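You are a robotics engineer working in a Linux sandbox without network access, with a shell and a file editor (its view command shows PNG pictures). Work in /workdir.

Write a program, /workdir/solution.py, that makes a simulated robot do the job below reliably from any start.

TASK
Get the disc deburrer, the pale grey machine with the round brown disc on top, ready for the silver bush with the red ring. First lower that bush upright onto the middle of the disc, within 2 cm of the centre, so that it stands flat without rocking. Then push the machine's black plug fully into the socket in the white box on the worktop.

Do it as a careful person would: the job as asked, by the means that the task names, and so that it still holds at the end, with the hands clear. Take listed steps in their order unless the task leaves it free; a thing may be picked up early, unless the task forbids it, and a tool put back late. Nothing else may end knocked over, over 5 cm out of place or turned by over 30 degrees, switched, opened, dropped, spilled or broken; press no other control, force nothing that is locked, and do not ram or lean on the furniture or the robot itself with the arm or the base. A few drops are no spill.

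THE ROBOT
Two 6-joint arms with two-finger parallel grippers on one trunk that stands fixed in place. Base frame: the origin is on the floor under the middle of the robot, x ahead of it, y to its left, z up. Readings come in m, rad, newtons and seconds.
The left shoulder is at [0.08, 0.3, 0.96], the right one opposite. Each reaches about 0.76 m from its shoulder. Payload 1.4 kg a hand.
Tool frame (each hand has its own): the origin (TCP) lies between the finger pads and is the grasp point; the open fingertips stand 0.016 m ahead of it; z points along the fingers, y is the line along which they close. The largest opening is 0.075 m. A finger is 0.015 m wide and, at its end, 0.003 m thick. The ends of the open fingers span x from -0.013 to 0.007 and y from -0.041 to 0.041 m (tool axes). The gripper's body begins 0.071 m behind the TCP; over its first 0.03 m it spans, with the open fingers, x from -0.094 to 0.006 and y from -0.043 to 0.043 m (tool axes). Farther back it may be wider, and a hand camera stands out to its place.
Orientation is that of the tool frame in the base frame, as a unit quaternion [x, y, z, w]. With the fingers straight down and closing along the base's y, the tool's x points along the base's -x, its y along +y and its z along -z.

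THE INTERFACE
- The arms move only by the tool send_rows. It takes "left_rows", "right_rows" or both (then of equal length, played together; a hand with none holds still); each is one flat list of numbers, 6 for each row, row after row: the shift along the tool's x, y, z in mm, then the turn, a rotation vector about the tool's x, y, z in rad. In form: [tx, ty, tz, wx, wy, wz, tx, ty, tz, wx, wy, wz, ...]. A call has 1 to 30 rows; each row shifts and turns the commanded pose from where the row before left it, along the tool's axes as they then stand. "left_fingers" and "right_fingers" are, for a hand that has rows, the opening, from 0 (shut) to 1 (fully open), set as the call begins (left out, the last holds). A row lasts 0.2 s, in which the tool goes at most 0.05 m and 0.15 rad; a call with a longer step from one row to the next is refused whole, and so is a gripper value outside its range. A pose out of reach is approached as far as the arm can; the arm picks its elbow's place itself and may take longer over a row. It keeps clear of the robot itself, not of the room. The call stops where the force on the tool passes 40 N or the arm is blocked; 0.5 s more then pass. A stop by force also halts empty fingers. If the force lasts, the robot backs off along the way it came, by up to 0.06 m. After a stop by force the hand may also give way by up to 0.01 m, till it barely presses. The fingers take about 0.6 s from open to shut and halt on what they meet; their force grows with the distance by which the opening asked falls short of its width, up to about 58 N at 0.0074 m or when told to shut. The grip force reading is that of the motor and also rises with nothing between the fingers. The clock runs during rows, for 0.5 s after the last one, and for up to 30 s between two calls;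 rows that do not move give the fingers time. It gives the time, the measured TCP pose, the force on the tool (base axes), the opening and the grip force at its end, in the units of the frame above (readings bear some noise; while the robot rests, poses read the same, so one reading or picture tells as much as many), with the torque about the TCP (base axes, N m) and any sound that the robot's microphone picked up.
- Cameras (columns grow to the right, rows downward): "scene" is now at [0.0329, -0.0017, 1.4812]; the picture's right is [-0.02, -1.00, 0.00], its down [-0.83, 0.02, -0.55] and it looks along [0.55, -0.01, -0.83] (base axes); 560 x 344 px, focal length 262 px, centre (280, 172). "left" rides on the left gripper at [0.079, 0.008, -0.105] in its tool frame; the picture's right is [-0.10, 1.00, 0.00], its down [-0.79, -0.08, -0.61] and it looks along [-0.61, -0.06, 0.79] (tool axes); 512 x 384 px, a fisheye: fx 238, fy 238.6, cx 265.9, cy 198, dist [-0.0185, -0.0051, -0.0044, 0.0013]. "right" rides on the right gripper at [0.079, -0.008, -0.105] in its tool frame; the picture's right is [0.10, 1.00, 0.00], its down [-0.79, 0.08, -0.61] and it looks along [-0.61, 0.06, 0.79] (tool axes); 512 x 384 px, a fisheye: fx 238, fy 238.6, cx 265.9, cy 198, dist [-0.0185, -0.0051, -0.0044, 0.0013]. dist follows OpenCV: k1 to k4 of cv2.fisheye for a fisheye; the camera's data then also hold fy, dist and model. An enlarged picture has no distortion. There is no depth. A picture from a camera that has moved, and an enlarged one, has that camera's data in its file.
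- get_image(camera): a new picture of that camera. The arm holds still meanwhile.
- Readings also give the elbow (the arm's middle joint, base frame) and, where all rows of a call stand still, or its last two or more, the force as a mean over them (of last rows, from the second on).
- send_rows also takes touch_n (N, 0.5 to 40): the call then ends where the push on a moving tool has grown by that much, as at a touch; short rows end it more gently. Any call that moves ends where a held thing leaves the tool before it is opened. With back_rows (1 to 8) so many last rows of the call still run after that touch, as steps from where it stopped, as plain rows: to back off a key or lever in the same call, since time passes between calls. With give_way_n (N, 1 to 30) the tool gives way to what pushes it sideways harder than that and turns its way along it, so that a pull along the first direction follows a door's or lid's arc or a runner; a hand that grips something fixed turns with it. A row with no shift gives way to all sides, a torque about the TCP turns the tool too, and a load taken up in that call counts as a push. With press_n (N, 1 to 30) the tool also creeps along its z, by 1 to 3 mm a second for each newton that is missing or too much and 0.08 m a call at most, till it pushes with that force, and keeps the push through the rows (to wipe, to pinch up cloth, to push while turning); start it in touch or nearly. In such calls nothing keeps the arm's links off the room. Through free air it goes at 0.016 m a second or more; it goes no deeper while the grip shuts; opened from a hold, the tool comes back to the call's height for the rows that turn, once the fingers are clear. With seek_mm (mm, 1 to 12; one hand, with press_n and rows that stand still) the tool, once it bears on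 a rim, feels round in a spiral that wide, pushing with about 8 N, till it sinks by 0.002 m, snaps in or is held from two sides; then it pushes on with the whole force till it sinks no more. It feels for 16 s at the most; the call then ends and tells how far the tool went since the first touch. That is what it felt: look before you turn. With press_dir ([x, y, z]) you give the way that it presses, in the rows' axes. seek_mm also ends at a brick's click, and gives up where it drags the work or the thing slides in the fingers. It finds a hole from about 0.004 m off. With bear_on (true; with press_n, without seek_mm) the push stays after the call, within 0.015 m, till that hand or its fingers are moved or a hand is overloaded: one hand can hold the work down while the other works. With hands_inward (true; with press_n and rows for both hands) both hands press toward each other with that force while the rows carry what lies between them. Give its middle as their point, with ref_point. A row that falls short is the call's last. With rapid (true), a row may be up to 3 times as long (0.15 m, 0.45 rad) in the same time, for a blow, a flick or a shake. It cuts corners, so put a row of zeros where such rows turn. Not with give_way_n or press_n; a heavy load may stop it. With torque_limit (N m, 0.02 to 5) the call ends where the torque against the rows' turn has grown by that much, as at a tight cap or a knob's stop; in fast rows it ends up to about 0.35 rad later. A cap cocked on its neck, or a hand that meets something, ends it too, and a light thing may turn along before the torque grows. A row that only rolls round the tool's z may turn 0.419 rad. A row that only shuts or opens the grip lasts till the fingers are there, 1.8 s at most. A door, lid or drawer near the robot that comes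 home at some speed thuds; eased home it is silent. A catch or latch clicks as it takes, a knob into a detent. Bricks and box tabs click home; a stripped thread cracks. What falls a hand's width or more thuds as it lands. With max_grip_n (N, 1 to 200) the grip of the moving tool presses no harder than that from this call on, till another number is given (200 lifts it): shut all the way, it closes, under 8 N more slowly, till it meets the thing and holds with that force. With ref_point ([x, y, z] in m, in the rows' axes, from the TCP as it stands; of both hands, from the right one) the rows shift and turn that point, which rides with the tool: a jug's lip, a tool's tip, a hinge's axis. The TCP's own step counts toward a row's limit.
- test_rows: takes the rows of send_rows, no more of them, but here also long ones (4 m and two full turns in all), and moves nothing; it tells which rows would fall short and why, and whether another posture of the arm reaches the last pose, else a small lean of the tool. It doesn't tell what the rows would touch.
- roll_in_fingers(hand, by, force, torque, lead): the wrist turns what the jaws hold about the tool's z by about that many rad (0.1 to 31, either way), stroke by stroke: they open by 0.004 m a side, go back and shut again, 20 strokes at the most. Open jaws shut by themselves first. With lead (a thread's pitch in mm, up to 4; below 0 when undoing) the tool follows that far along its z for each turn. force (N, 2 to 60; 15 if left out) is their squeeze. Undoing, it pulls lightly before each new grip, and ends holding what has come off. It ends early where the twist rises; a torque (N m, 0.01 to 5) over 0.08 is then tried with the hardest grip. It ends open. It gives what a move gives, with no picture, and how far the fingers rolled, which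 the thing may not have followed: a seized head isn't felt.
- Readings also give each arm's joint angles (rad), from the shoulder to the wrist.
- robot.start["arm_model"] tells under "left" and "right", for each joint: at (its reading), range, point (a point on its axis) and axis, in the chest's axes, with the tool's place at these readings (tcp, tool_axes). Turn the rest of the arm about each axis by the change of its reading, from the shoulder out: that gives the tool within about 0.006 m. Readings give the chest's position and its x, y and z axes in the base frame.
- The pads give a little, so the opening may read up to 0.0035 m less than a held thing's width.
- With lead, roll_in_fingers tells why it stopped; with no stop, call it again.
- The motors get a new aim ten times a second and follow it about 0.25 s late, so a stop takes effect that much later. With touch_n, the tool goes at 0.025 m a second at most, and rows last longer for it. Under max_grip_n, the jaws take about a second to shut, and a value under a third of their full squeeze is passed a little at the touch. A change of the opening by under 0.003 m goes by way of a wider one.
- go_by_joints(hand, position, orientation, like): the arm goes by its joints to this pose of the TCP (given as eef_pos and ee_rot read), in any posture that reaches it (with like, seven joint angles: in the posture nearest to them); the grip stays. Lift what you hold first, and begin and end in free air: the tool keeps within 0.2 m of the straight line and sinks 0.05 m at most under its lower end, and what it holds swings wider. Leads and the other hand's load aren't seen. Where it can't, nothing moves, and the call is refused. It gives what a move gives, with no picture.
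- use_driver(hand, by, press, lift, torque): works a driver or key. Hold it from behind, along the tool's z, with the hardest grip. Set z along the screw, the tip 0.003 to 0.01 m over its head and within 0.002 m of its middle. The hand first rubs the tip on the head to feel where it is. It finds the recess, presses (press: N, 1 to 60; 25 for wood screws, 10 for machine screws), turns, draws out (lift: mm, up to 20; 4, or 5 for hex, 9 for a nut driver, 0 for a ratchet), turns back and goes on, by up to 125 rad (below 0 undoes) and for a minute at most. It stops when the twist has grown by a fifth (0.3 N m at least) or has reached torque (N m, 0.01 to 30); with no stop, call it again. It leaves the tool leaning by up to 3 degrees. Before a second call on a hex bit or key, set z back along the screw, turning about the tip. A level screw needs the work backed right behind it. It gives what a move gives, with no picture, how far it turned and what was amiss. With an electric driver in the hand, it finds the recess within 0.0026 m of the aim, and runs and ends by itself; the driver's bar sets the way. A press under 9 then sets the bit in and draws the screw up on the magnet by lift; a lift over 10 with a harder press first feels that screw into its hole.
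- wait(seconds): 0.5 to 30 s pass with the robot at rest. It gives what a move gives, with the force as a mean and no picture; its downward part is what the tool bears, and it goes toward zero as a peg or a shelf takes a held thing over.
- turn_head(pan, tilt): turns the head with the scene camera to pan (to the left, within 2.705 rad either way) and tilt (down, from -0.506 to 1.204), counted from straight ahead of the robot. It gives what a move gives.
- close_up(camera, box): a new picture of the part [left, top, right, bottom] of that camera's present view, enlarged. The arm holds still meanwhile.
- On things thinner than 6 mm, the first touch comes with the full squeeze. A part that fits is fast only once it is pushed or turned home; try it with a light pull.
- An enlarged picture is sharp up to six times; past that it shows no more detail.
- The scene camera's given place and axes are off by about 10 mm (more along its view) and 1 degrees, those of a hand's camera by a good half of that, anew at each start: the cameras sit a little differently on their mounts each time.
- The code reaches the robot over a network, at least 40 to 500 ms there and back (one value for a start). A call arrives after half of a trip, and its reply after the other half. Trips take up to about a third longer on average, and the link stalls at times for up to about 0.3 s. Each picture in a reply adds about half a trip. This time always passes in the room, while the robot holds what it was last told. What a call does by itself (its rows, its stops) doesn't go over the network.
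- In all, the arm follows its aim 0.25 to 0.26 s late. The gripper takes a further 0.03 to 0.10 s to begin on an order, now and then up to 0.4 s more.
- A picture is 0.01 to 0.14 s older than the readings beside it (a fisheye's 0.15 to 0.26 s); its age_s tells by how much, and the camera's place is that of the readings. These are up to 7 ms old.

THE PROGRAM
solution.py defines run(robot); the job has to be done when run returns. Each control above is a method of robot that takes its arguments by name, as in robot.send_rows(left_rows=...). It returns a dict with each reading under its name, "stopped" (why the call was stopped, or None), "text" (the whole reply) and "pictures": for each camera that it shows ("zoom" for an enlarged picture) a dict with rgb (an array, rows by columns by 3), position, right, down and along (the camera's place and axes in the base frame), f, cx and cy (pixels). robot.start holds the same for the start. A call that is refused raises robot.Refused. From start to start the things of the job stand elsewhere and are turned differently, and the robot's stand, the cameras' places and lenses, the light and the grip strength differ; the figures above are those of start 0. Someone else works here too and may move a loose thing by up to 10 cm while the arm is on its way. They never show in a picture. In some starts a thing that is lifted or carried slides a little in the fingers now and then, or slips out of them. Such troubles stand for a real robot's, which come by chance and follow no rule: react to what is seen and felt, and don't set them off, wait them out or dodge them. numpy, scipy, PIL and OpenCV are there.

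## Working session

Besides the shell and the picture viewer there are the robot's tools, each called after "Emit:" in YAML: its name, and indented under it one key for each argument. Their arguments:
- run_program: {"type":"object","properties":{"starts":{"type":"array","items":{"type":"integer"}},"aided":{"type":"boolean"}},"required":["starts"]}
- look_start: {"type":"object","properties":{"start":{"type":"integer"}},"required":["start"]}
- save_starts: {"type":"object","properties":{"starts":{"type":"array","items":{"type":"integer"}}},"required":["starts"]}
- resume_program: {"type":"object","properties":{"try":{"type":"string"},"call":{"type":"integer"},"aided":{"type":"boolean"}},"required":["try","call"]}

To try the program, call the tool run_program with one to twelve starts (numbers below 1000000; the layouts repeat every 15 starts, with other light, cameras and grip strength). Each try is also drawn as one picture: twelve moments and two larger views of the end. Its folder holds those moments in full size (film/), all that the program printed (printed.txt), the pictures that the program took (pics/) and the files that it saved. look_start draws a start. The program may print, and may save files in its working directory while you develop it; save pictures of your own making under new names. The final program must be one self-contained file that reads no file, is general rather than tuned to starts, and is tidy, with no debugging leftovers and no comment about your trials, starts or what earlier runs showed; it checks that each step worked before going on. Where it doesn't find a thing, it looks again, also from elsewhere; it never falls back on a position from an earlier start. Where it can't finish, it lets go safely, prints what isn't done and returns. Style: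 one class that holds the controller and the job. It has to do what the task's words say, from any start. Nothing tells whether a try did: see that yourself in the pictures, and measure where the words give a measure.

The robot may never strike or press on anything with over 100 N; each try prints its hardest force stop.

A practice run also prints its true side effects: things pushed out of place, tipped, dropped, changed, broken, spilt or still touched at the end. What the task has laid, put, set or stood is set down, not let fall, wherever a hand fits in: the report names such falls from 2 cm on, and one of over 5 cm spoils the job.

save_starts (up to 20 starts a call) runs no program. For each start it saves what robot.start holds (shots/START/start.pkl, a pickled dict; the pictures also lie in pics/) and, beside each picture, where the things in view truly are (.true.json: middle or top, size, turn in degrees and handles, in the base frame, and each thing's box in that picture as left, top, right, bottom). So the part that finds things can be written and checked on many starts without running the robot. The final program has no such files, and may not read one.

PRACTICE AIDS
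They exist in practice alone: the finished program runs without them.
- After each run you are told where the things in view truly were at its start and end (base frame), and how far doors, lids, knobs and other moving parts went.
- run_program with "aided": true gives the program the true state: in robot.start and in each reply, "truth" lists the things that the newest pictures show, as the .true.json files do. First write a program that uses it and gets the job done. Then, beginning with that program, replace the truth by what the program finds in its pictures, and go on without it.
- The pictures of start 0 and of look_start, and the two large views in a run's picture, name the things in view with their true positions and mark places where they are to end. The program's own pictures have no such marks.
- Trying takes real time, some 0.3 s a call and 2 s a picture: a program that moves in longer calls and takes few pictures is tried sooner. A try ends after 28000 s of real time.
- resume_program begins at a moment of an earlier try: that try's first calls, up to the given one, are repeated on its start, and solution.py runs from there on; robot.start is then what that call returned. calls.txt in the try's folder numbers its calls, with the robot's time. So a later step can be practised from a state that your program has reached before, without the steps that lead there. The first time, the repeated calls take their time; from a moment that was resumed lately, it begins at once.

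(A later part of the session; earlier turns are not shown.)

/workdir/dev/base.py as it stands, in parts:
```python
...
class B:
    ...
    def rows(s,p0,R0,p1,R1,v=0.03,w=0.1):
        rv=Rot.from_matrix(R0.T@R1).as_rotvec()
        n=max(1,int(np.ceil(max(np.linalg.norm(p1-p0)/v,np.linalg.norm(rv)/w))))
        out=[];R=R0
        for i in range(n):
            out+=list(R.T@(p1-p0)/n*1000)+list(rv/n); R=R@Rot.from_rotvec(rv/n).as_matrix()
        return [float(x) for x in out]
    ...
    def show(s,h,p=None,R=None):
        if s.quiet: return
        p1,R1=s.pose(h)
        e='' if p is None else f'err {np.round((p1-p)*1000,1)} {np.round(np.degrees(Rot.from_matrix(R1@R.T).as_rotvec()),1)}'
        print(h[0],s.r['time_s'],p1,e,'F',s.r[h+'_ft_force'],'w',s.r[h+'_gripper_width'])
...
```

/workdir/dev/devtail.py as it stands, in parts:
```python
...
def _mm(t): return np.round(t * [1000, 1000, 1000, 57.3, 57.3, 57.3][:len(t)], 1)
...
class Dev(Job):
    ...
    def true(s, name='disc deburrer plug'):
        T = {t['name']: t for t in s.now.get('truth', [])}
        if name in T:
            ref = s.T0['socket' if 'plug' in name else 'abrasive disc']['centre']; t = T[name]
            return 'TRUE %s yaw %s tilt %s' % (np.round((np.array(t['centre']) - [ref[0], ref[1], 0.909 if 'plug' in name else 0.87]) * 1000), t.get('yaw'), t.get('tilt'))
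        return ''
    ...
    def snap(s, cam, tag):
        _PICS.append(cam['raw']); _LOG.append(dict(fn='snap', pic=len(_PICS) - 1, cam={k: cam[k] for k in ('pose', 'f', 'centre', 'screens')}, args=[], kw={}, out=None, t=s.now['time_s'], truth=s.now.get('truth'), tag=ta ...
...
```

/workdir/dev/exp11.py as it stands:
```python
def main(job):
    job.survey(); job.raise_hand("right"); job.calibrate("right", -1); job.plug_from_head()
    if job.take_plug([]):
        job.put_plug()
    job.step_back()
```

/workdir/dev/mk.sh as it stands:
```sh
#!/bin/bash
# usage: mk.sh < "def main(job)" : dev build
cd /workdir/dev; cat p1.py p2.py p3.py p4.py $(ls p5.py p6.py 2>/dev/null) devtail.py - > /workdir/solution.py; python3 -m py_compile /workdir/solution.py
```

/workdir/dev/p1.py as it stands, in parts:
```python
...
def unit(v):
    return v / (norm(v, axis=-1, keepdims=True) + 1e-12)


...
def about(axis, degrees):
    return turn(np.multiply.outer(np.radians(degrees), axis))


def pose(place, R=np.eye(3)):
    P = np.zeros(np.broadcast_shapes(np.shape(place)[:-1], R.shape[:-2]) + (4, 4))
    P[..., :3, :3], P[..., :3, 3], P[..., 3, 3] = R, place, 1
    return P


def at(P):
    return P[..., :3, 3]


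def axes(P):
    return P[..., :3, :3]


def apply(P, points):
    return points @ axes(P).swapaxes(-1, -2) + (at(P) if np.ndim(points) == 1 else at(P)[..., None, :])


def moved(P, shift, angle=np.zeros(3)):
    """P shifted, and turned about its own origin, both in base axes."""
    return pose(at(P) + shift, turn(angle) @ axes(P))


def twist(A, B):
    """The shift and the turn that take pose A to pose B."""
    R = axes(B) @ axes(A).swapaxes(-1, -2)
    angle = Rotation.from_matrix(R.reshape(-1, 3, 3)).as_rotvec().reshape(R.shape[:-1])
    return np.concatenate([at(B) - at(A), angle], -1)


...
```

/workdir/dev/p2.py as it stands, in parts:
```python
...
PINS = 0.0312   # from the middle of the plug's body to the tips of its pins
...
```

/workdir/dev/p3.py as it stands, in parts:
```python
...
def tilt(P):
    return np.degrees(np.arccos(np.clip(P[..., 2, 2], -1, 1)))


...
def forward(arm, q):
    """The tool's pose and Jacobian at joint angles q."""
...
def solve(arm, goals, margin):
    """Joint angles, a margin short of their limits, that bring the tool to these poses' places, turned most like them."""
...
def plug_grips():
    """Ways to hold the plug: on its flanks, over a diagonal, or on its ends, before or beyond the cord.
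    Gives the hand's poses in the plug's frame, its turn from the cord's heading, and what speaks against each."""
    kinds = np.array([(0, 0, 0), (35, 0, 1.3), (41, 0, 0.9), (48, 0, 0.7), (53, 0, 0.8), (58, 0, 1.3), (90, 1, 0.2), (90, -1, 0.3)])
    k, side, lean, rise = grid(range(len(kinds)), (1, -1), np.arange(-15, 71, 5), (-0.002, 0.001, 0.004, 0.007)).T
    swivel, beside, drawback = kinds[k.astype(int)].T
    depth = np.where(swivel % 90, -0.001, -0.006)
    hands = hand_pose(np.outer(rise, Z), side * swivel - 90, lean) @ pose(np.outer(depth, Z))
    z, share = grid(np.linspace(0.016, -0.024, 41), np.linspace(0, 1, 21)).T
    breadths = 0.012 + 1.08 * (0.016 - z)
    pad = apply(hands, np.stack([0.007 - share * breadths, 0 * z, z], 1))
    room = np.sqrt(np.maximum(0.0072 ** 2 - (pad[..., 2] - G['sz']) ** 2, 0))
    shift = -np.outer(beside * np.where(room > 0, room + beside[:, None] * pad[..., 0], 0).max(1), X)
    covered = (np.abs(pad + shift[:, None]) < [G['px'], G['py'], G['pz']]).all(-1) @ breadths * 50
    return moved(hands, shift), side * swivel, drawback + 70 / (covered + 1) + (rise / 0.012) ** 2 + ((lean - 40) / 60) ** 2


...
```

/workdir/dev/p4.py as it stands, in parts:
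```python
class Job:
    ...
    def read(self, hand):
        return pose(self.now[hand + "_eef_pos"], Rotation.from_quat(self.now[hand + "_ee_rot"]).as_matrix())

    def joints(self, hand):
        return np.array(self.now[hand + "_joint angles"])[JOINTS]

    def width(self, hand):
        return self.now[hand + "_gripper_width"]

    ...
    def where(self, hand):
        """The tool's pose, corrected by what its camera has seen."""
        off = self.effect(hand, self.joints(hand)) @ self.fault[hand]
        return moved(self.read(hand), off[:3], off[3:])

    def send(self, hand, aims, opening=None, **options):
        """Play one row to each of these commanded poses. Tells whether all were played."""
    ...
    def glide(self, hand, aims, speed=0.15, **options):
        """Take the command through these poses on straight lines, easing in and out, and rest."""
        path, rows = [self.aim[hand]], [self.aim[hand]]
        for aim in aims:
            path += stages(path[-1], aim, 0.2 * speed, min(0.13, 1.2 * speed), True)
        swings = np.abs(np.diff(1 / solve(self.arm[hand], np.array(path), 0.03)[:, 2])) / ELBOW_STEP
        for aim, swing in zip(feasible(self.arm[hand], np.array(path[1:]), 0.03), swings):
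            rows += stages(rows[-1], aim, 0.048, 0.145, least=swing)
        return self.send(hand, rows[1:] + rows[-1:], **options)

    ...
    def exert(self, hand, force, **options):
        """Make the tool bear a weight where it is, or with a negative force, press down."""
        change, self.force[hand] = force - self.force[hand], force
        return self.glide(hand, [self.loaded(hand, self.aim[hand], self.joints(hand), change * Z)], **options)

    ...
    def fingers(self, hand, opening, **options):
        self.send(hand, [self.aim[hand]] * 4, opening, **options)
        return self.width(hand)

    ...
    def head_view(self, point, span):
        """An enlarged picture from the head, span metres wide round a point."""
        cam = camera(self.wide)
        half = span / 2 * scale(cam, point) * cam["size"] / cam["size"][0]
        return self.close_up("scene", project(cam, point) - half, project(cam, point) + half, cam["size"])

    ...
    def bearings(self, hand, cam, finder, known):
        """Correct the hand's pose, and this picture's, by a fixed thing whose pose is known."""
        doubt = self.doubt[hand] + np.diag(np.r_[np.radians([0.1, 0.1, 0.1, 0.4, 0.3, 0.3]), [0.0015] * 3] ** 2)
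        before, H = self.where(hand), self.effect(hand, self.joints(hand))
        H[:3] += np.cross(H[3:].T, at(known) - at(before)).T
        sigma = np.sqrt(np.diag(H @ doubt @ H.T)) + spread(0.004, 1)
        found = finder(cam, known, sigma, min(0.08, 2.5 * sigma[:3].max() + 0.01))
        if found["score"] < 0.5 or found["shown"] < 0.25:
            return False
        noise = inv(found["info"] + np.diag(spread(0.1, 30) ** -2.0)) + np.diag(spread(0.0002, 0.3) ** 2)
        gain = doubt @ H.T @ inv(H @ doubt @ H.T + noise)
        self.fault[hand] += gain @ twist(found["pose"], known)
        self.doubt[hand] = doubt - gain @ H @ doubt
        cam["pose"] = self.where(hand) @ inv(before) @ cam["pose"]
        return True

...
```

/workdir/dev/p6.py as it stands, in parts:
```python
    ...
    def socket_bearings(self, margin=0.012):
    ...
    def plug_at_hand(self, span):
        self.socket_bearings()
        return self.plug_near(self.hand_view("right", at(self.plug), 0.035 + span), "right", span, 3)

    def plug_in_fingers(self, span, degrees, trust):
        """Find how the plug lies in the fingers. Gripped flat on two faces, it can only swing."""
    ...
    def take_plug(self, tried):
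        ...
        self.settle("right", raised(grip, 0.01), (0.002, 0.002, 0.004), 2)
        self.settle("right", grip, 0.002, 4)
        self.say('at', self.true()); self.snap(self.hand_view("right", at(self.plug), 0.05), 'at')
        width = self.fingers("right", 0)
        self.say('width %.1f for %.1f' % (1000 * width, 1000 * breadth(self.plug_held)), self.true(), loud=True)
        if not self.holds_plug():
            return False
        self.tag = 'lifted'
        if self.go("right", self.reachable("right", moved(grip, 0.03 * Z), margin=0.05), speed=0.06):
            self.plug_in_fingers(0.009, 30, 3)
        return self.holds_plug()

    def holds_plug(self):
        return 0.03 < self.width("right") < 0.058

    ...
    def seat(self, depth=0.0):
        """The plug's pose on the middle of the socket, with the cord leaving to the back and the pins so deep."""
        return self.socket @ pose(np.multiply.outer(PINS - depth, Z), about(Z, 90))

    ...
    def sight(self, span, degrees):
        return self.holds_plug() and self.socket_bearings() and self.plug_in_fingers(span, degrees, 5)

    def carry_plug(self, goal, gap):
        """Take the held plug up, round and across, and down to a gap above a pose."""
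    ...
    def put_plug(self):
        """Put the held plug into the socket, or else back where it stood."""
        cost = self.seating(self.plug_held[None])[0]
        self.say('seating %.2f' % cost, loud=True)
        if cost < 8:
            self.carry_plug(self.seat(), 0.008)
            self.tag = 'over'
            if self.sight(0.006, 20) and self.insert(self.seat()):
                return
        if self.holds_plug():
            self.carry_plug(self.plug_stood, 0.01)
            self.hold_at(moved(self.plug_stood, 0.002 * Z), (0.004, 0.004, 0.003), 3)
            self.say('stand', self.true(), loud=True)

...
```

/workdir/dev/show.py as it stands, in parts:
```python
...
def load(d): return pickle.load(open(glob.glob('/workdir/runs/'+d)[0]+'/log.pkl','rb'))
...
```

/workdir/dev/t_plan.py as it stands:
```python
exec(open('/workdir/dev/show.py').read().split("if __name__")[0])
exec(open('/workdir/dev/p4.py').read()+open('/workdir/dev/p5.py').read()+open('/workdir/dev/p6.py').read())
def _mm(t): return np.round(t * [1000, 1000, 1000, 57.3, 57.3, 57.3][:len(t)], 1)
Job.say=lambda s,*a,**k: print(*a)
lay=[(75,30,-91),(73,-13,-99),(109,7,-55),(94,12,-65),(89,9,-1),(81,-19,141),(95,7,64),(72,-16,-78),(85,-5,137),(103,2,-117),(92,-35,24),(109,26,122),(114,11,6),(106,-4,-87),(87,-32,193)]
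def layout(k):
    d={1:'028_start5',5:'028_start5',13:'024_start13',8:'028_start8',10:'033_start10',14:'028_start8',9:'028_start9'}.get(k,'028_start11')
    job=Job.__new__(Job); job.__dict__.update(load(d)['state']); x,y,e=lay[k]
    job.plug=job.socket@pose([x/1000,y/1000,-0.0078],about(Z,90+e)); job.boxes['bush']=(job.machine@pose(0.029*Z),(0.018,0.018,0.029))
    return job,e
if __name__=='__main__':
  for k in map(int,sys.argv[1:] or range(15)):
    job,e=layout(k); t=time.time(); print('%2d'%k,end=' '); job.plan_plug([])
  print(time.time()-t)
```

Emit:
run_program:
  starts: [13,8]

```text
start 13: the program ran to its end; ended at 112 s after 63 calls; force stops 0; side effects: none; picture: runs/040_start13/film.png
truly, at the start (base frame, m): red-ringed short bush middle [0.568, 0.098, 0.899], turned 152.0 degrees; abrasive disc middle [0.647, -0.05, 0.961], turned to 0.0 degrees (shut 0.0, open 360.0); disc deburrer plug middle [0.713, -0.201, 0.891], turned 3.0 degrees; socket middle [0.607, -0.197, 0.898], turned 90.0 degrees; reject bin middle [0.69, 0.21, 0.915], turned 90.0 degrees; suction head middle [0.645, -0.58, 0.89], turned 90.0 degrees; vent button middle [0.645, -0.58, 0.922], slid to -0.0 (shut 0.0, open 0.003)
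truly, at the end (base frame, m): red-ringed short bush middle [0.568, 0.098, 0.899], turned 152.0 degrees; abrasive disc middle [0.647, -0.05, 0.961], turned to 0.0 degrees (shut 0.0, open 360.0); disc deburrer plug middle [0.713, -0.201, 0.891], turned 3.0 degrees; socket middle [0.607, -0.197, 0.898], turned 90.0 degrees; disc deburrer cord middle [0.709, -0.199, 0.887]; reject bin middle [0.69, 0.21, 0.915], turned 90.0 degrees; machined bush middle [0.85, -0.192, 0.902], turned 90.0 degrees; finished part carrier middle [0.85, -0.16, 0.876], turned 90.0 degrees; suction head middle [0.645, -0.58, 0.89], turned 90.0 degrees; machined bush middle [0.918, -0.192, 0.902], turned 90.0 degrees; machined bush middle [0.918, -0.127, 0.902], turned 90.0 degrees; square cover plate middle [0.926, -0.36, 0.871], turned 86.0 degrees
truly, parts that move: abrasive disc turns from 0 (shut) to 360 (open) degrees: 0 at the start, 0 to 0 on the way, 0 at the end; vent button slides from 0 (shut) to 3 (open) mm: -0 at the start, -0 to -0 on the way, -0 at the end
45 45 lag 0.4 0.79 [  8.4  -3.8 -33.3  -1.1   4.3   1.5] q3 1.26
10 45 lag 0.2 0.80 [  7.1 -13.9 -37.1  -3.9   4.7   0.9] q3 1.32
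5 45 lag 3.8 0.78 [ -1.1 -11.7 -41.1  -3.7   4.7   1.3] q3 0.58
10 25 lag 0.4 0.73 [ -3.4 -16.1 -36.3  -3.7   4.7   1.8] q3 0.56
50 45 lag 0.3 0.75 [  7.5  -9.1 -35.9  -2.9   4.1   1.5] q3 1.29
90 45 lag 0.2 0.71 [  0.3  -3.9 -35.   -2.    3.5   1.8] q3 0.56
115 15 lag 2.0 0.80 [ -2.   -9.6 -37.4  -2.7   3.7   1.9] q3 0.53
60 10 lag 0.3 0.77 [ -1.3 -15.7 -31.7  -3.6   4.3   2.3] q3 0.58
0 10 lag 0.2 0.73 [ -6.8 -14.6 -35.   -3.3   4.5   2.5] q3 0.52
-40 25 lag 0.3 0.76 [ -4.4 -16.4 -37.4  -3.8   5.    1.7] q3 0.56
-85 5 lag 0.2 0.84 [ -4.8  -9.  -39.2  -2.3   4.6   2.4] q3 0.52
10 45 lag 0.3 0.79 [  6.5 -13.6 -38.1  -4.    4.8   0.9] q3 1.30
20 35 lag 0.2 0.81 [  5.6 -10.9 -34.7  -3.1   4.7   1.7] q3 1.43

start 8: the program ran to its end; ended at 101 s after 62 calls; force stops 0; side effects: none; picture: runs/040_start8/film.png
truly, at the start (base frame, m): red-ringed short bush middle [0.485, 0.13, 0.899], turned 33.0 degrees; abrasive disc middle [0.547, 0.0, 0.961], turned to 0.0 degrees (shut 0.0, open 360.0); disc deburrer plug middle [0.592, -0.152, 0.892], turned -133.0 degrees; socket middle [0.507, -0.147, 0.898], turned 90.0 degrees; disc deburrer cord middle [0.59, -0.129, 0.891]; suction head middle [0.545, -0.53, 0.89], turned 90.0 degrees; vent button middle [0.545, -0.53, 0.922], slid to -0.0 (shut 0.0, open 0.003); reject bin middle [0.59, 0.26, 0.915], turned 90.0 degrees; machined bush middle [0.75, -0.142, 0.902], turned 90.0 degrees; finished part carrier middle [0.75, -0.11, 0.876], turned 90.0 degrees; square cover plate middle [0.826, -0.31, 0.871], turned 86.0 degrees; square cover plate middle [0.828, -0.415, 0.871], turned 91.0 degrees; machined bush middle [0.818, -0.142, 0.902], turned 90.0 degrees
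truly, at the end (base frame, m): red-ringed short bush middle [0.485, 0.13, 0.899], turned 33.0 degrees; abrasive disc middle [0.547, 0.0, 0.961], turned to 0.0 degrees (shut 0.0, open 360.0); disc deburrer plug middle [0.592, -0.152, 0.892], turned -133.0 degrees; socket middle [0.507, -0.147, 0.898], turned 90.0 degrees; disc deburrer cord middle [0.59, -0.129, 0.891]; reject bin middle [0.59, 0.26, 0.915], turned 90.0 degrees; machined bush middle [0.75, -0.142, 0.902], turned 90.0 degrees; finished part carrier middle [0.75, -0.11, 0.876], turned 90.0 degrees; suction head middle [0.545, -0.53, 0.89], turned 90.0 degrees; machined bush middle [0.818, -0.142, 0.902], turned 90.0 degrees; machined bush middle [0.818, -0.077, 0.902], turned 90.0 degrees; square cover plate middle [0.826, -0.31, 0.871], turned 86.0 degrees
truly, parts that move: abrasive disc turns from 0 (shut) to 360 (open) degrees: 0 at the start, 0 to 0 on the way, 0 at the end; vent button slides from 0 (shut) to 3 (open) mm: -0 at the start, -0 to -0 on the way, -0 at the end
45 45 lag 0.1 0.82 [-6.  12.9  6.4  1.3  4.2  1.1] q3 1.78
10 45 lag 0.3 0.83 [-6.9  5.4  2.3 -1.7  3.8  1.1] q3 1.74
5 45 lag 0.2 0.82 [-7.3  9.9  2.2 -1.7  3.9  1.3] q3 1.36
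10 25 lag 0.3 0.75 [-8.8  4.7  7.8 -1.6  3.8  0.9] q3 1.25
50 45 lag 0.4 0.77 [-6.6  7.9  3.3 -1.   4.2  1.5] q3 1.78
90 45 lag 0.2 0.84 [-6.6 11.7 11.1 -0.3  4.4  1.1] q3 1.13
115 15 lag 0.3 0.84 [-8.5  8.6 10.1 -0.6  4.5  0.5] q3 0.91
60 10 lag 0.3 0.82 [-7.4  4.1 12.5 -1.5  4.1  0.9] q3 1.02
0 10 lag 0.3 0.62 [-10.5   6.1  12.2  -1.7   3.6   1. ] q3 1.02
-40 25 lag 0.1 0.88 [-11.9   4.6  10.2  -1.7   3.7   1. ] q3 0.72
-85 5 lag 0.1 0.88 [-12.6  10.   11.6  -1.    4.1   1. ] q3 1.04
10 45 lag 0.5 0.78 [-6.9  5.6  1.6 -1.8  3.9  1.1] q3 1.71
20 35 lag 0.1 0.87 [-8.4  6.6  4.9 -1.2  4.   1.2] q3 1.80
```

```bash
cd /workdir/dev
cat > t_model.py <<'E'
exec(open('/workdir/dev/show.py').read().split("if __name__")[0])
k=np.array([1000,1000,1000,57.3,57.3,57.3])
def skew(v): return np.cross(np.eye(3),v)
def cols(arm,q,P,S):
    J=forward(arm,q)[1]; R=axes(P); O=np.zeros((3,3))
    return dict(joint=J, jointrot=np.vstack([0*J[:3],J[3:]]), shift=np.eye(6,3), rot=np.vstack([O,np.eye(3)]),
      rotS=np.vstack([np.cross(np.eye(3),at(P)-S).T,np.eye(3)]), tshift=np.vstack([R,O]), trot=np.vstack([O,R]),
      camrot=np.vstack([np.cross(R.T,R@-np.array([0.079,0,-0.105])).T,R]), wrist=np.vstack([0*J[:3,3:],J[3:,3:]]),
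      jointpos=np.vstack([J[:3],0*J[3:]]), radial=np.r_[(at(P)-S)*[1,1,0],0,0,0][:,None]*0+np.r_[unit(at(P)-[0.08,-0.3,0.96])*1/q[2],0,0,0][:,None]*0.1)
sig=dict(joint=0.05,jointrot=0.05,shift=0.03,rot=0.05,rotS=0.02,tshift=0.005,trot=0.02,camrot=0.01,wrist=0.05,jointpos=0.01,radial=0.05)
for d in ('040_start13','040_start8'):
    st=load(d)['state']; arm=st['arm']['right']; D=st['data']; S=at(st['socket'])
    y=np.array([twist(r,t) for q,r,t,f in D]); C=[cols(arm,q,r,S) for q,r,t,f in D]
    w=1/np.r_[[0.001]*3,[0.005]*3]
    for model in (['joint','shift'],['rot','shift'],['jointrot','shift'],['jointrot','shift','tshift'],['joint','shift','tshift'],['jointrot','jointpos','shift'],['jointrot','shift','tshift','camrot','rotS'],['jointrot','jointpos','shift','tshift','camrot','rotS'],['jointrot','jointpos','shift','tshift','camrot','rotS','radial']):
        A=np.array([np.hstack([c[m]*sig[m] for m in model]) for c in C])
        res=[]
        for i in range(len(D)):
            u=np.arange(len(D))!=i; a=(A[u]*w[:,None]).reshape(-1,A.shape[2]); b=(y[u]*w).ravel()
            x=np.linalg.solve(a.T@a+np.eye(a.shape[1]),a.T@b); res.append(y[i]-A[i]@x)
        print(d,'+'.join(model).ljust(58),np.sqrt(np.mean(np.square(res),0))*k)
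    i=0
    for m in model: n=C[0][m].shape[1]; print('   ',m,x[i:i+n]*sig[m]*(1000 if 'shift' in m else 57.3)); i+=n
E
python3 t_model.py
```

```text
040_start13 joint+shift                                                [1.38 1.83 0.94 0.26 0.27 0.21]
040_start13 rot+shift                                                  [5.61 4.41 2.59 0.9  0.45 0.52]
040_start13 jointrot+shift                                             [5.61 4.41 2.59 0.27 0.27 0.21]
040_start13 jointrot+shift+tshift                                      [4.25 2.37 3.28 0.27 0.27 0.21]
040_start13 joint+shift+tshift                                         [1.61 1.4  0.75 0.28 0.26 0.21]
040_start13 jointrot+jointpos+shift                                    [2.9  2.77 1.05 0.27 0.27 0.21]
040_start13 jointrot+shift+tshift+camrot+rotS                          [3.82 2.36 2.69 0.53 0.32 0.22]
040_start13 jointrot+jointpos+shift+tshift+camrot+rotS                 [2.82 1.82 1.49 0.37 0.27 0.21]
040_start13 jointrot+jointpos+shift+tshift+camrot+rotS+radial          [1.24 1.71 1.25 0.33 0.26 0.21]
    jointrot [ 0.57  1.55  1.55  1.55  1.28 -1.91]
    jointpos [ 0.04  0.85  1.02  1.31  0.82 -0.03]
    shift [ 13.69  -7.18 -12.38]
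    tshift [ 1.18 -3.07  7.45]
    camrot [ 0.14  0.23 -0.03]
    rotS [-0.48  0.26  0.4 ]
    radial [-4.54]
040_start8 joint+shift                                                [1.74 1.41 0.57 0.25 0.27 0.24]
040_start8 rot+shift                                                  [2.19 2.98 4.31 0.9  0.26 0.24]
040_start8 jointrot+shift                                             [2.19 2.98 4.31 0.29 0.22 0.23]
040_start8 jointrot+shift+tshift                                      [1.25 2.56 4.26 0.29 0.22 0.23]
040_start8 joint+shift+tshift                                         [0.65 1.14 0.65 0.27 0.23 0.23]
040_start8 jointrot+jointpos+shift                                    [1.39 1.3  0.81 0.29 0.22 0.23]
040_start8 jointrot+shift+tshift+camrot+rotS                          [1.25 2.74 4.54 0.34 0.19 0.22]
040_start8 jointrot+jointpos+shift+tshift+camrot+rotS                 [1.   1.38 0.98 0.23 0.16 0.2 ]
040_start8 jointrot+jointpos+shift+tshift+camrot+rotS+radial          [0.78 1.44 0.97 0.23 0.16 0.2 ]
    jointrot [ 0.45  1.6   1.6   1.6  -0.43  0.03]
    jointpos [ 0.12  0.18  1.53  2.16 -0.05 -0.02]
    shift [ 7.77 12.46 21.35]
    tshift [ 1.16 -2.25  0.47]
    camrot [-0.04 -0.22  0.04]
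    rotS [-0.26 -0.5   0.42]
    radial [-2.09]
```

```bash
cd /workdir/dev; cat > t_dbg.py <<'E'
exec(open('/workdir/dev/show.py').read().split("if __name__")[0])
L=load(sys.argv[1]); st=L['state']; k=[1000,1000,1000,57,57,57]; S=at(st['socket'])
for m in st['moves']:
    if float(sys.argv[2])<=m[7]<=float(sys.argv[3]): print('%.1f'%m[7],'aim',np.round((at(m[1])-S)*1000),'read',np.round((at(m[2])-S)*1000),'where',np.round((at(m[3])-S)*1000),'lean %.0f'%(180-tilt(m[3])),m[4],m[5],m[6])
E
python3 t_dbg.py 039_start3 30 60
```

```text
31.2 aim [85. 17. 21.] read [87. 13. 25.] where [74. -9. 45.] lean 60 [ 0.26  0.73  1.27  0.18  1.34 -0.01] [-0.1, -0.3, 1.2] 0.0611
33.0 aim [83. 22.  6.] read [83. 19. 11.] where [70. -1. 30.] lean 57 [0.3  0.76 1.23 0.24 1.46 0.05] [-5.6, -1.7, -0.7] 0.0611
34.2 aim [84. 20.  3.] read [85. 18.  8.] where [72. -3. 28.] lean 56 [0.3  0.77 1.23 0.24 1.48 0.04] [-2.5, -1.4, 0.0] 0.0611
37.9 aim [85. 21. -9.] read [86. 19. -2.] where [74. -2. 17.] lean 56 [0.31 0.79 1.23 0.23 1.48 0.04] [-0.9, -1.1, 0.9] 0.0611
39.0 aim [ 85.  22. -13.] read [86. 21. -5.] where [74.  0. 15.] lean 57 [0.31 0.79 1.23 0.21 1.48 0.03] [0.3, 0.0, 2.1] 0.0611
40.5 aim [ 84.  21. -23.] read [ 85.  21. -14.] where [73.  0.  5.] lean 57 [0.31 0.8  1.26 0.18 1.48 0.03] [-2.7, -0.4, 2.3] 0.0611
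41.7 aim [ 85.  21. -26.] read [ 86.  21. -16.] where [74.  0.  3.] lean 57 [0.31 0.8  1.26 0.17 1.48 0.03] [0.1, -0.5, 1.8] 0.0611
44.1 aim [ 85.  21. -26.] read [ 86.  21. -17.] where [74.  1.  2.] lean 56 [0.31 0.81 1.26 0.18 1.48 0.03] [-5.7, -2.1, 0.7] 0.0394
46.1 aim [87. 21. 11.] read [ 83.  19. -10.] where [71. -1.  8.] lean 54 [0.31 0.81 1.2  0.28 1.48 0.04] [0.3, -0.4, -3.2] 0.0394
55.6 aim [ 9. -0. 45.] read [14. -4. 40.] where [  3. -27.  49.] lean 59 [ 0.12  1.05  0.52  1.35  0.57 -1.3 ] [8.1, 1.1, 0.7] 0.0391
57.1 aim [ 4.  3. 43.] read [10. -1. 37.] where [ -1. -24.  45.] lean 61 [ 0.12  1.1   0.47  1.41  0.53 -1.33] [8.1, 0.0, 1.2] 0.0391
```

```bash
cd /workdir/dev; python3 - <<'E'
s=open('p4.py').read()
s=s.replace('''        return self.send(hand, rows[1:] + rows[-1:], **options)''','''        return self.send(hand, rows[1:] + rows[-1:] * int(min(6, 1 + swings.sum() / 3)), **options)''')
s=s.replace('''        if found["score"] < 0.5 or found["shown"] < 0.25:''','''        if found["score"] < 0.42 or found["shown"] < 0.25:''')
open('p4.py','w').write(s)
s=open('p3.py').read()
s=s.replace("((lean - 40) / 60) ** 2","((lean - 30) / np.where(lean > 30, 28, 55)) ** 2")
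open('p3.py','w').write(s)
s=open('p6.py').read()
s=s.replace("moved(grip, 0.03 * Z), margin=0.05)","moved(grip, 0.05 * Z), margin=0.05)")
s=s.replace('''        return self.holds_plug() and self.socket_bearings() and self.plug_in_fingers(span, degrees, 5)''','''        self.socket_bearings()
        return self.holds_plug() and self.plug_in_fingers(span, degrees, 5)''')
s=s.replace("self.carry_plug(self.seat(), 0.008)","self.carry_plug(self.seat(), 0.012)")
open('p6.py','w').write(s)
E
bash mk.sh < exp11.py; OMP_NUM_THREADS=1 python3 t_plan.py 2>&1 | cut -c1-150
```

```text
 0 Traceback (most recent call last):
  File "/workdir/dev/t_plan.py", line 13, in <module>
    job,e=layout(k); t=time.time(); print('%2d'%k,end=' '); job.plan_plug([])
                                                            ~~~~~~~~~~~~~^^^^
  File "<string>", line 453, in plan_plug
  File "<string>", line 38, in where
  File "<string>", line 27, in joints
AttributeError: 'Job' object has no attribute 'now'
```

Emit:
run_program:
  starts: [3,13]
  aided: true

```text
start 3: the program ran to its end; ended at 104 s after 54 calls; force stops 0; side effects: none; picture: runs/041_start3/film.png
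truly, at the start (base frame, m): red-ringed short bush middle [0.515, 0.207, 0.899], turned -164.0 degrees; abrasive disc middle [0.597, 0.05, 0.961], turned to 0.0 degrees (shut 0.0, open 360.0); disc deburrer plug middle [0.651, -0.085, 0.891], turned 25.0 degrees; socket middle [0.557, -0.097, 0.898], turned 90.0 degrees; reject bin middle [0.64, 0.31, 0.915], turned 90.0 degrees; suction head middle [0.595, -0.48, 0.89], turned 90.0 degrees; vent button middle [0.595, -0.48, 0.922], slid to -0.0 (shut 0.0, open 0.003); disc deburrer cord middle [0.653, -0.094, 0.887]; black nest plate middle [0.499, -0.687, 0.8], turned 90.0 degrees
truly, at the end (base frame, m): red-ringed short bush middle [0.515, 0.207, 0.899], turned -164.0 degrees; abrasive disc middle [0.597, 0.05, 0.961], turned to 0.0 degrees (shut 0.0, open 360.0); disc deburrer plug middle [0.589, -0.111, 0.93], turned 42.0 degrees; socket middle [0.557, -0.097, 0.898], turned 90.0 degrees; disc deburrer cord middle [0.632, -0.096, 0.894]; reject bin middle [0.64, 0.31, 0.915], turned 90.0 degrees; machined bush middle [0.8, -0.092, 0.902], turned 90.0 degrees; finished part carrier middle [0.8, -0.06, 0.876], turned 90.0 degrees; machined bush middle [0.868, -0.092, 0.902], turned 90.0 degrees; machined bush middle [0.868, -0.027, 0.902], turned 90.0 degrees; square cover plate middle [0.876, -0.26, 0.871], turned 86.0 degrees; parts scale middle [0.87, 0.14, 0.879], turned 90.0 degrees; square cover plate middle [0.878, -0.365, 0.871], turned 91.0 degrees
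truly, parts that move: abrasive disc turns from 0 (shut) to 360 (open) degrees: 0 at the start, 0 to 0 on the way, 0 at the end; vent button slides from 0 (shut) to 3 (open) mm: -0 at the start, -0 to -0 on the way, -0 at the end; parts scale tare button slides from 0 (shut) to 2 (open) mm: -0 at the start, -0 to -0 on the way, -0 at the end
 12  13.1 plan e -64 swivel 90 lean 45 h -3 yaw 0 roll -5 az 26 open 53 gap 9.7 short 0.0 seat 0.54 cost 1.66 [-22.1   0.    8.2] 26029
 17  28.4 plan e -63 swivel 90 lean 50 h -5 yaw 0 roll -5 az 26 open 53 gap 6.9 short 0.0 seat 0.69 cost 1.80 [-22.5   0.    4.9] 25545
 28  48.2 width 39.1 for 39.4 TRUE [ 96.  13. -17.] yaw 26.0 tilt 5
 30  52.6 seating 0.62
 41  76.5 aimed [0.2 0.3 3. ] TRUE [-2. -1. 25.] yaw 87.0 tilt 7
 47  83.0 pushed [ 0.1  0.1 -2.6] TRUE [-2. -1. 19.] yaw 87.0 tilt 6
 50  92.5 open TRUE [ 4. -4. 20.] yaw 71.0 tilt 12

start 13: the program ran to its end; ended at 121 s after 54 calls; force stops 1, the hardest at 40 N; side effects: none; picture: runs/041_start13/film.png
truly, at the start (base frame, m): red-ringed short bush middle [0.568, 0.098, 0.899], turned 152.0 degrees; abrasive disc middle [0.647, -0.05, 0.961], turned to 0.0 degrees (shut 0.0, open 360.0); disc deburrer plug middle [0.713, -0.201, 0.891], turned 3.0 degrees; socket middle [0.607, -0.197, 0.898], turned 90.0 degrees; reject bin middle [0.69, 0.21, 0.915], turned 90.0 degrees; suction head middle [0.645, -0.58, 0.89], turned 90.0 degrees; vent button middle [0.645, -0.58, 0.922], slid to -0.0 (shut 0.0, open 0.003)
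truly, at the end (base frame, m): red-ringed short bush middle [0.568, 0.098, 0.899], turned 152.0 degrees; abrasive disc middle [0.647, -0.05, 0.961], turned to 0.0 degrees (shut 0.0, open 360.0); disc deburrer plug middle [0.68, -0.206, 0.893], turned -26.0 degrees; socket middle [0.607, -0.197, 0.898], turned 90.0 degrees; disc deburrer cord middle [0.692, -0.201, 0.883]; suction head middle [0.645, -0.58, 0.89], turned 90.0 degrees; reject bin middle [0.69, 0.21, 0.915], turned 90.0 degrees; machined bush middle [0.85, -0.192, 0.902], turned 90.0 degrees; finished part carrier middle [0.85, -0.16, 0.876], turned 90.0 degrees; square cover plate middle [0.926, -0.36, 0.871], turned 86.0 degrees; machined bush middle [0.918, -0.192, 0.902], turned 90.0 degrees; square cover plate middle [0.928, -0.465, 0.871], turned 91.0 degrees
truly, parts that move: abrasive disc turns from 0 (shut) to 360 (open) degrees: 0 at the start, 0 to 0 on the way, 0 at the end; vent button slides from 0 (shut) to 3 (open) mm: -0 at the start, -0 to -0 on the way, -0 at the end
 12  13.0 plan e -84 swivel 90 lean 35 h -7 yaw 0 roll 0 az 6 open 51 gap 18.0 short 0.3 seat 2.47 cost 3.19 [-21.9   0.    5.9] 24142
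 18  31.2 plan e -87 swivel 90 lean 45 h -3 yaw 0 roll 0 az 4 open 51 gap 15.3 short 0.0 seat 3.04 cost 4.03 [-22.1   0.    8.2] 23593
 30  52.4 width 43.2 for 39.4 TRUE [104.  -3. -16.] yaw 3.0 tilt 15
 31  56.8 SEND right False stopped in row 19 (right hand): the force on the tool passed its limit at 40 N (the r []
 31  56.8 seating 2.94
 45  96.9 stand TRUE [102.  -3. -14.] yaw 5.0 tilt 4
 46  98.6 open TRUE [ 73.  -9. -16.] yaw -26.0 tilt 68
```

```bash
cd /workdir/dev; cat ../runs/041_start3/lines.txt | cut -c1-170 | tail -n +14 | head -26; echo; cat ../runs/041_start13/lines.txt | cut -c1-170 | tail -n +6 | head -26; python3 show.py 260 '041_start3@13:21' '041_start13@9:16'
```

```text
 26  45.9 at TRUE [ 94.  12. -18.] yaw 25.0 tilt 0
 28  48.2 width 39.1 for 39.4 TRUE [ 96.  13. -17.] yaw 26.0 tilt 5
 30  52.6 plug lifted 0.66 0.83 w22 [88.2  9.3  8.5] yaw 27 tilt 10 TRUE [85. 13.  8.] yaw 27.0 tilt 6
 30  52.6 held [ 0.1 -0.5  5.2  0.5  2.1 -0.3] 0.0391
 30  52.6 seating 0.62
 33  67.1 settle right True 1 [ 1.6 -0.8 -3.3 -0.3  0.   0.1] lead [-5.8  3.8 14.2  2.4  0.   0.4]
 34  67.1 bearings right True 0.69 1.00 [-7.6  3.3 -4.1 -0.5  0.3  0.5]
 35  67.1 plug over 0.68 0.85 w24 [-7.1 -2.4 26.7] yaw 88 tilt 7 TRUE [-8.  1. 27.] yaw 88.0 tilt 9
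 35  67.1 held [ 1.8 -1.1 -4.9 -0.4 -4.8  0.2] 0.0391
 38  73.6 settle right True 3 [-0.4  0.3  1.1 -0.3  0.3 -0.2] lead [-4.   4.4  9.2  1.2 -0.2  0.4]
 39  73.6 bearings right True 0.73 1.00 [ 1.  -2.   0.  -0.  -0.3 -0.4]
 40  73.6 plug aim 0.74 0.90 w30 [-1.   1.3 26.4] yaw 87 tilt 6 TRUE [-1.  1. 27.] yaw 87.0 tilt 7
 40  73.6 held [-1.9  0.2  3.   0.4 -1.6  0.1] 0.0391
 41  76.5 settle right True 1 [ 0.2  0.2 -0.1  0.2  0.1 -0.3] lead [-3.9  4.3 10.1  0.9 -0.2  0.6]
 41  76.5 aimed [0.2 0.3 3. ] TRUE [-2. -1. 25.] yaw 87.0 tilt 7
 46  83.0 bearings right True 0.62 1.00 [ 2.6  1.5  1.9  0.2 -0.3 -0.1]
 47  83.0 plug pushed 0.70 0.84 w25 [-1.8 -0.5 18.2] yaw 87 tilt 6 TRUE [-2. -1. 19.] yaw 87.0 tilt 6
 47  83.0 held [-0.2  0.   0.  -0.2  0.2  0.1] 0.0391
 47  83.0 pushed [ 0.1  0.1 -2.6] TRUE [-2. -1. 19.] yaw 87.0 tilt 6
 50  92.5 open TRUE [ 4. -4. 20.] yaw 71.0 tilt 12
 53 103.1 bearings right True 0.72 0.51 [ 4.   1.2 -0.7  0.7 -0.3 -0.1]
 54 103.1 plug left 0.59 0.75 w10 [ 36.1 -14.2  18.2] yaw 149 tilt 43 TRUE [ 32. -14.  21.] yaw 42.0 tilt 46

 17  31.2 bearings right True 0.78 1.00 [-13.1  -8.8  -3.6  -0.7   0.9   0.2]
 18  31.2 plug hover 0.72 0.85 w27 [103.5  -3.7 -18. ] yaw 4 tilt 2 TRUE [106.  -4. -18.] yaw 3.0 tilt 1
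 18  31.2 plan e -87 swivel 90 lean 45 h -3 yaw 0 roll 0 az 4 open 51 gap 15.3 short 0.0 seat 3.04 cost 4.03 [-22.1   0.    8.2] 23593
 22  42.6 settle right False 3 [-1.   1.2 -5.5 -0.2  0.8 -0.1] lead [ 0.3  1.2  0.2 -0.1 -0.4 -0.1]
 23  42.6 bearings right True 0.77 0.94 [ 2.6 -0.3  2.2  0.2 -0.5 -0.3]
 24  42.6 plug low 0.78 0.88 w31 [105.3  -3.3 -18.2] yaw 3 tilt 1 TRUE [106.  -4. -18.] yaw 3.0 tilt 1
 26  47.9 settle right True 2 [-1.2 -0.2 -1.8  0.1  0.   0. ] lead [ 2.   0.4 11.3 -0.  -1.4  0.1]
 28  50.3 settle right True 2 [-0.5 -0.9 -1.6 -0.1  0.  -0.1] lead [ 1.5  0.2  8.1 -0.1 -0.9  0.1]
 28  50.3 at TRUE [106.  -6. -18.] yaw 3.0 tilt 18
 30  52.4 width 43.2 for 39.4 TRUE [104.  -3. -16.] yaw 3.0 tilt 15
 31  56.8 SEND right False stopped in row 19 (right hand): the force on the tool passed its limit at 40 N (the r []
 31  56.8 seating 2.94
 36  73.3 settle right False 3 [ 8.6 -1.6  5.4  0.3 -2.4 -0.1] lead [-31.2   4.1 -22.4   0.5  10.3   0. ]
 37  73.3 bearings right True 0.80 1.00 [ 0.4  4.3 -1.1  0.1 -0.7  0.2]
 38  73.3 plug over 0.50 0.68 w6 [ 7.1 -2.4 33.9] yaw 91 tilt 23 TRUE [ 8. -3. 28.] yaw 88.0 tilt 12
 42  92.3 settle right True 1 [ 0.7  0.8  3.7  0.1  0.2 -0. ] lead [  1.2  -6.1 -16.3  -1.    1.1  -0.6]
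 45  96.9 settle right False 3 [-1.7 -0.1  6.1  0.1  0.   0.2] lead [ -4.7  -6.5 -24.8  -1.6   3.   -0.7]
 45  96.9 stand TRUE [102.  -3. -14.] yaw 5.0 tilt 4
 46  98.6 open TRUE [ 73.  -9. -16.] yaw -26.0 tilt 68
 48 104.4 bearings right True 0.78 0.70 [ 1.6 -3.2 -0.2 -0.1 -0.1 -0.5]
 49 104.4 plug left 0.32 0.13 w-1 [ 8.4  3.4 37.5] yaw 87 tilt 15 TRUE [ 73.  -9. -16.] yaw -26.0 tilt 68
 52 115.0 bearings right True 0.72 1.00 [6.3 4.4 2.4 0.5 0.2 0.2]
 53 115.0 plug head 0.61 0.60 w8 [ 58.8  -8.7 -17.5] yaw -9 tilt 6 TRUE [ 73.  -9. -16.] yaw -26.0 tilt 68
 53 115.0 plug head 0.66 0.68 w9 [ 64.  -12.7 -20.9] yaw 4 tilt 28 TRUE [ 73.  -9. -16.] yaw -26.0 tilt 68
 54 115.0 plug head2 0.67 0.70 w14 [ 63.8 -13.3 -20.8] yaw 10 tilt 29 TRUE [ 73.  -9. -16.] yaw -26.0 tilt 68
```

View /workdir/dev/t.png

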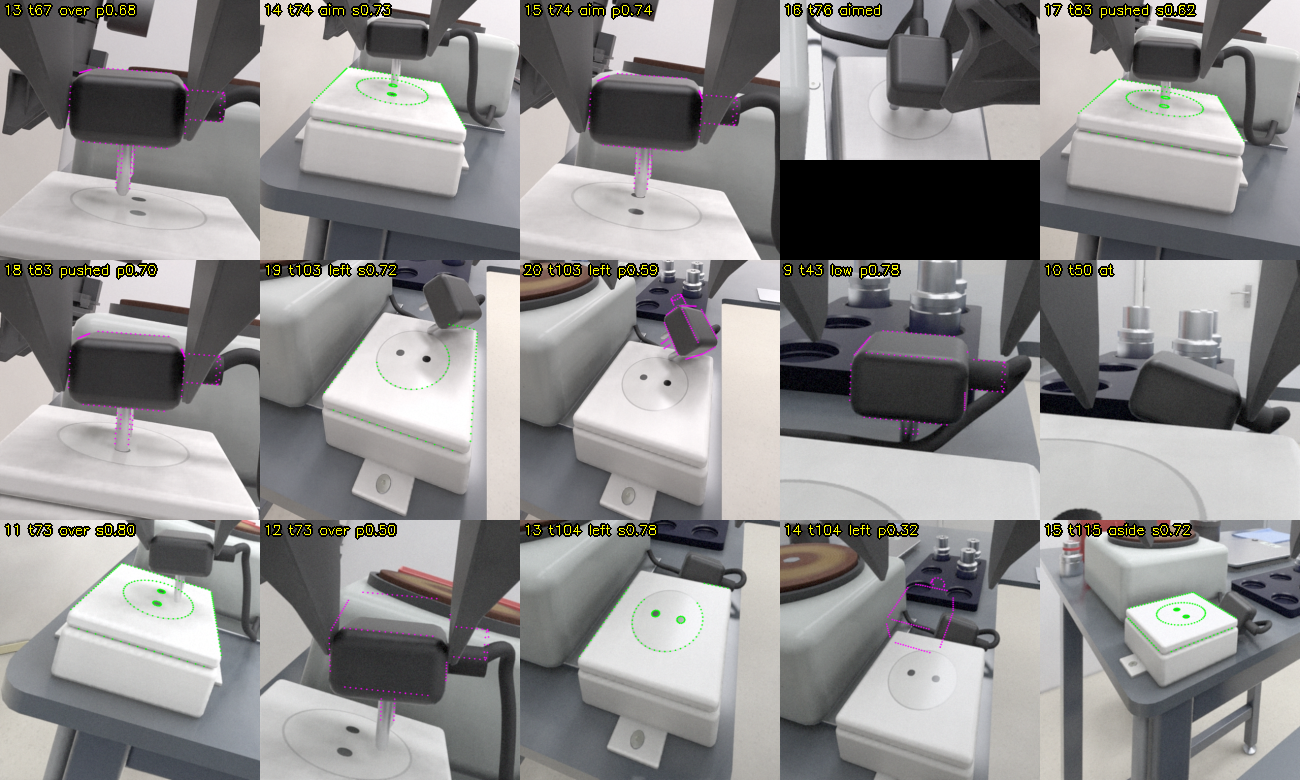

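```bash
cd /workdir/dev
cat > exp14.py <<'E'
RESUME=('041_start3',47)
def main(job):
    h='right'; S=at(job.socket); pins=apply(job.plug_held,-PINS*Z)
    def look(tag):
        job.snap(job.head_view(S+0.02*Z,0.15),tag); print(tag,job.true(),'%.1f'%(1000*job.width(h)),_mm(twist(job.read(h),job.aim[h])),np.round(job.joints(h)[2:4],2),job.now['right_ft_force'])
    def rot(axis,deg):
        c=apply(job.where(h),pins)-at(job.where(h))+at(job.read(h))
        job.glide(h,[pose(c,about(axis,deg))@pose(-c)@job.aim[h]],0.05)
    job.exert(h,-10,speed=0.05); look('10N')
    for d in (3,3,3,-6): rot(Z,d); look('yaw %d'%d)
    for d in (3,3,3,3): rot(Y,d); look('pitch %d'%d)
    job.exert(h,-16,speed=0.05); look('16N')
    for g in (25,15,10):
        job.fingers(h,0,max_grip_n=g); look('grip %d'%g)
E
bash mk.sh < exp14.py
```

```text
(no output)
```

Emit:
resume_program:
  try: "041_start3"
  call: 47
  aided: true

```text
start 3: the program ran to its end; ended at 122 s after 26 calls; force stops 0; side effects: deburrer plug is still touched; picture: runs/042_start3/film.png
truly, at the start (base frame, m): red-ringed short bush middle [0.515, 0.207, 0.899], turned -164.0 degrees; abrasive disc middle [0.597, 0.05, 0.961], turned to 0.0 degrees (shut 0.0, open 360.0); disc deburrer plug middle [0.651, -0.085, 0.891], turned 25.0 degrees; socket middle [0.557, -0.097, 0.898], turned 90.0 degrees; reject bin middle [0.64, 0.31, 0.915], turned 90.0 degrees; suction head middle [0.595, -0.48, 0.89], turned 90.0 degrees; vent button middle [0.595, -0.48, 0.922], slid to -0.0 (shut 0.0, open 0.003); disc deburrer cord middle [0.653, -0.094, 0.887]; black nest plate middle [0.499, -0.687, 0.8], turned 90.0 degrees
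truly, at the end (base frame, m): red-ringed short bush middle [0.515, 0.207, 0.899], turned -164.0 degrees; abrasive disc middle [0.597, 0.05, 0.961], turned to 0.0 degrees (shut 0.0, open 360.0); disc deburrer plug middle [0.562, -0.099, 0.931], turned 86.0 degrees; socket middle [0.557, -0.097, 0.898], turned 90.0 degrees; disc deburrer cord middle [0.624, -0.083, 0.909]; reject bin middle [0.64, 0.31, 0.915], turned 90.0 degrees; machined bush middle [0.8, -0.092, 0.902], turned 90.0 degrees; finished part carrier middle [0.8, -0.06, 0.876], turned 90.0 degrees; machined bush middle [0.868, -0.092, 0.902], turned 90.0 degrees; machined bush middle [0.868, -0.027, 0.902], turned 90.0 degrees; square cover plate middle [0.876, -0.26, 0.871], turned 86.0 degrees; parts scale middle [0.87, 0.14, 0.879], turned 90.0 degrees
truly, parts that move: abrasive disc turns from 0 (shut) to 360 (open) degrees: 0 at the start, 0 to 0 on the way, 0 at the end; vent button slides from 0 (shut) to 3 (open) mm: -0 at the start, -0 to -0 on the way, -0 at the end
10N TRUE [ 4.  1. 33.] yaw 87.0 tilt 9 39.1 [-3.4  5.5 17.3  2.3 -1.   0.8] [0.6 1.3] [3.3, -0.2, -2.5]
yaw 3 TRUE [-5.  1. 26.] yaw 90.0 tilt 9 39.1 [-3.6  4.7 19.   2.6 -1.6  0.9] [0.4 1.4] [9.4, 1.4, -1.1]
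yaw 3 TRUE [-5.  2. 29.] yaw 93.0 tilt 12 39.1 [-3.7  3.7 16.8  2.2 -0.8  0.7] [0.5 1.4] [-4.7, 0.7, -5.6]
yaw 3 TRUE [-3.  2. 29.] yaw 95.0 tilt 13 39.1 [-3.4  3.3 16.7  2.6 -1.1  0.7] [0.5 1.4] [11.2, 1.1, -0.3]
yaw -6 TRUE [ 4.  3. 33.] yaw 89.0 tilt 13 39.1 [ 0.9  4.1 21.4  1.7 -2.4  0.7] [0.9 1.1] [5.5, 0.3, -2.4]
pitch 3 TRUE [ 5.  3. 39.] yaw 89.0 tilt 11 39.1 [-0.1  4.4 13.   2.1 -1.5  0.8] [0.7 1.3] [3.5, 0.5, -2.3]
pitch 3 TRUE [ 1.  4. 31.] yaw 89.0 tilt 9 39.1 [-0.9  3.2 18.6  2.2 -1.6  0.4] [0.5 1.4] [11.2, 1.1, 1.8]
pitch 3 TRUE [ 1.  3. 32.] yaw 88.0 tilt 9 39.1 [ 0.1  3.9 17.1  2.3 -1.3  0.2] [0.5 1.4] [12.1, 0.7, -0.3]
pitch 3 TRUE [ 5.  5. 34.] yaw 87.0 tilt 9 39.1 [ 0.6  2.8 16.7  2.5 -1.6  0.3] [0.5 1.3] [9.6, 0.0, 0.9]
16N TRUE [ 5. -2. 22.] yaw 86.0 tilt 7 39.1 [-1.8 -1.2 -0.5 -0.   0.7 -0.1] [0.5 1.3] [-12.8, -0.9, -3.1]
grip 25 TRUE [ 5. -2. 22.] yaw 86.0 tilt 7 39.4 [-3.2 -0.8 -3.  -0.1  1.3  0. ] [0.6 1.3] [-1.7, -0.8, 0.6]
grip 15 TRUE [ 5. -2. 22.] yaw 86.0 tilt 7 39.7 [-4.3 -1.5 -3.4 -0.4  1.1  0.1] [0.5 1.4] [10.6, -0.6, 5.6]
grip 10 TRUE [ 5. -2. 22.] yaw 86.0 tilt 8 39.7 [-4.6 -1.6 -3.5 -0.5  1.2 -0. ] [0.5 1.3] [5.0, 0.4, 2.9]
```

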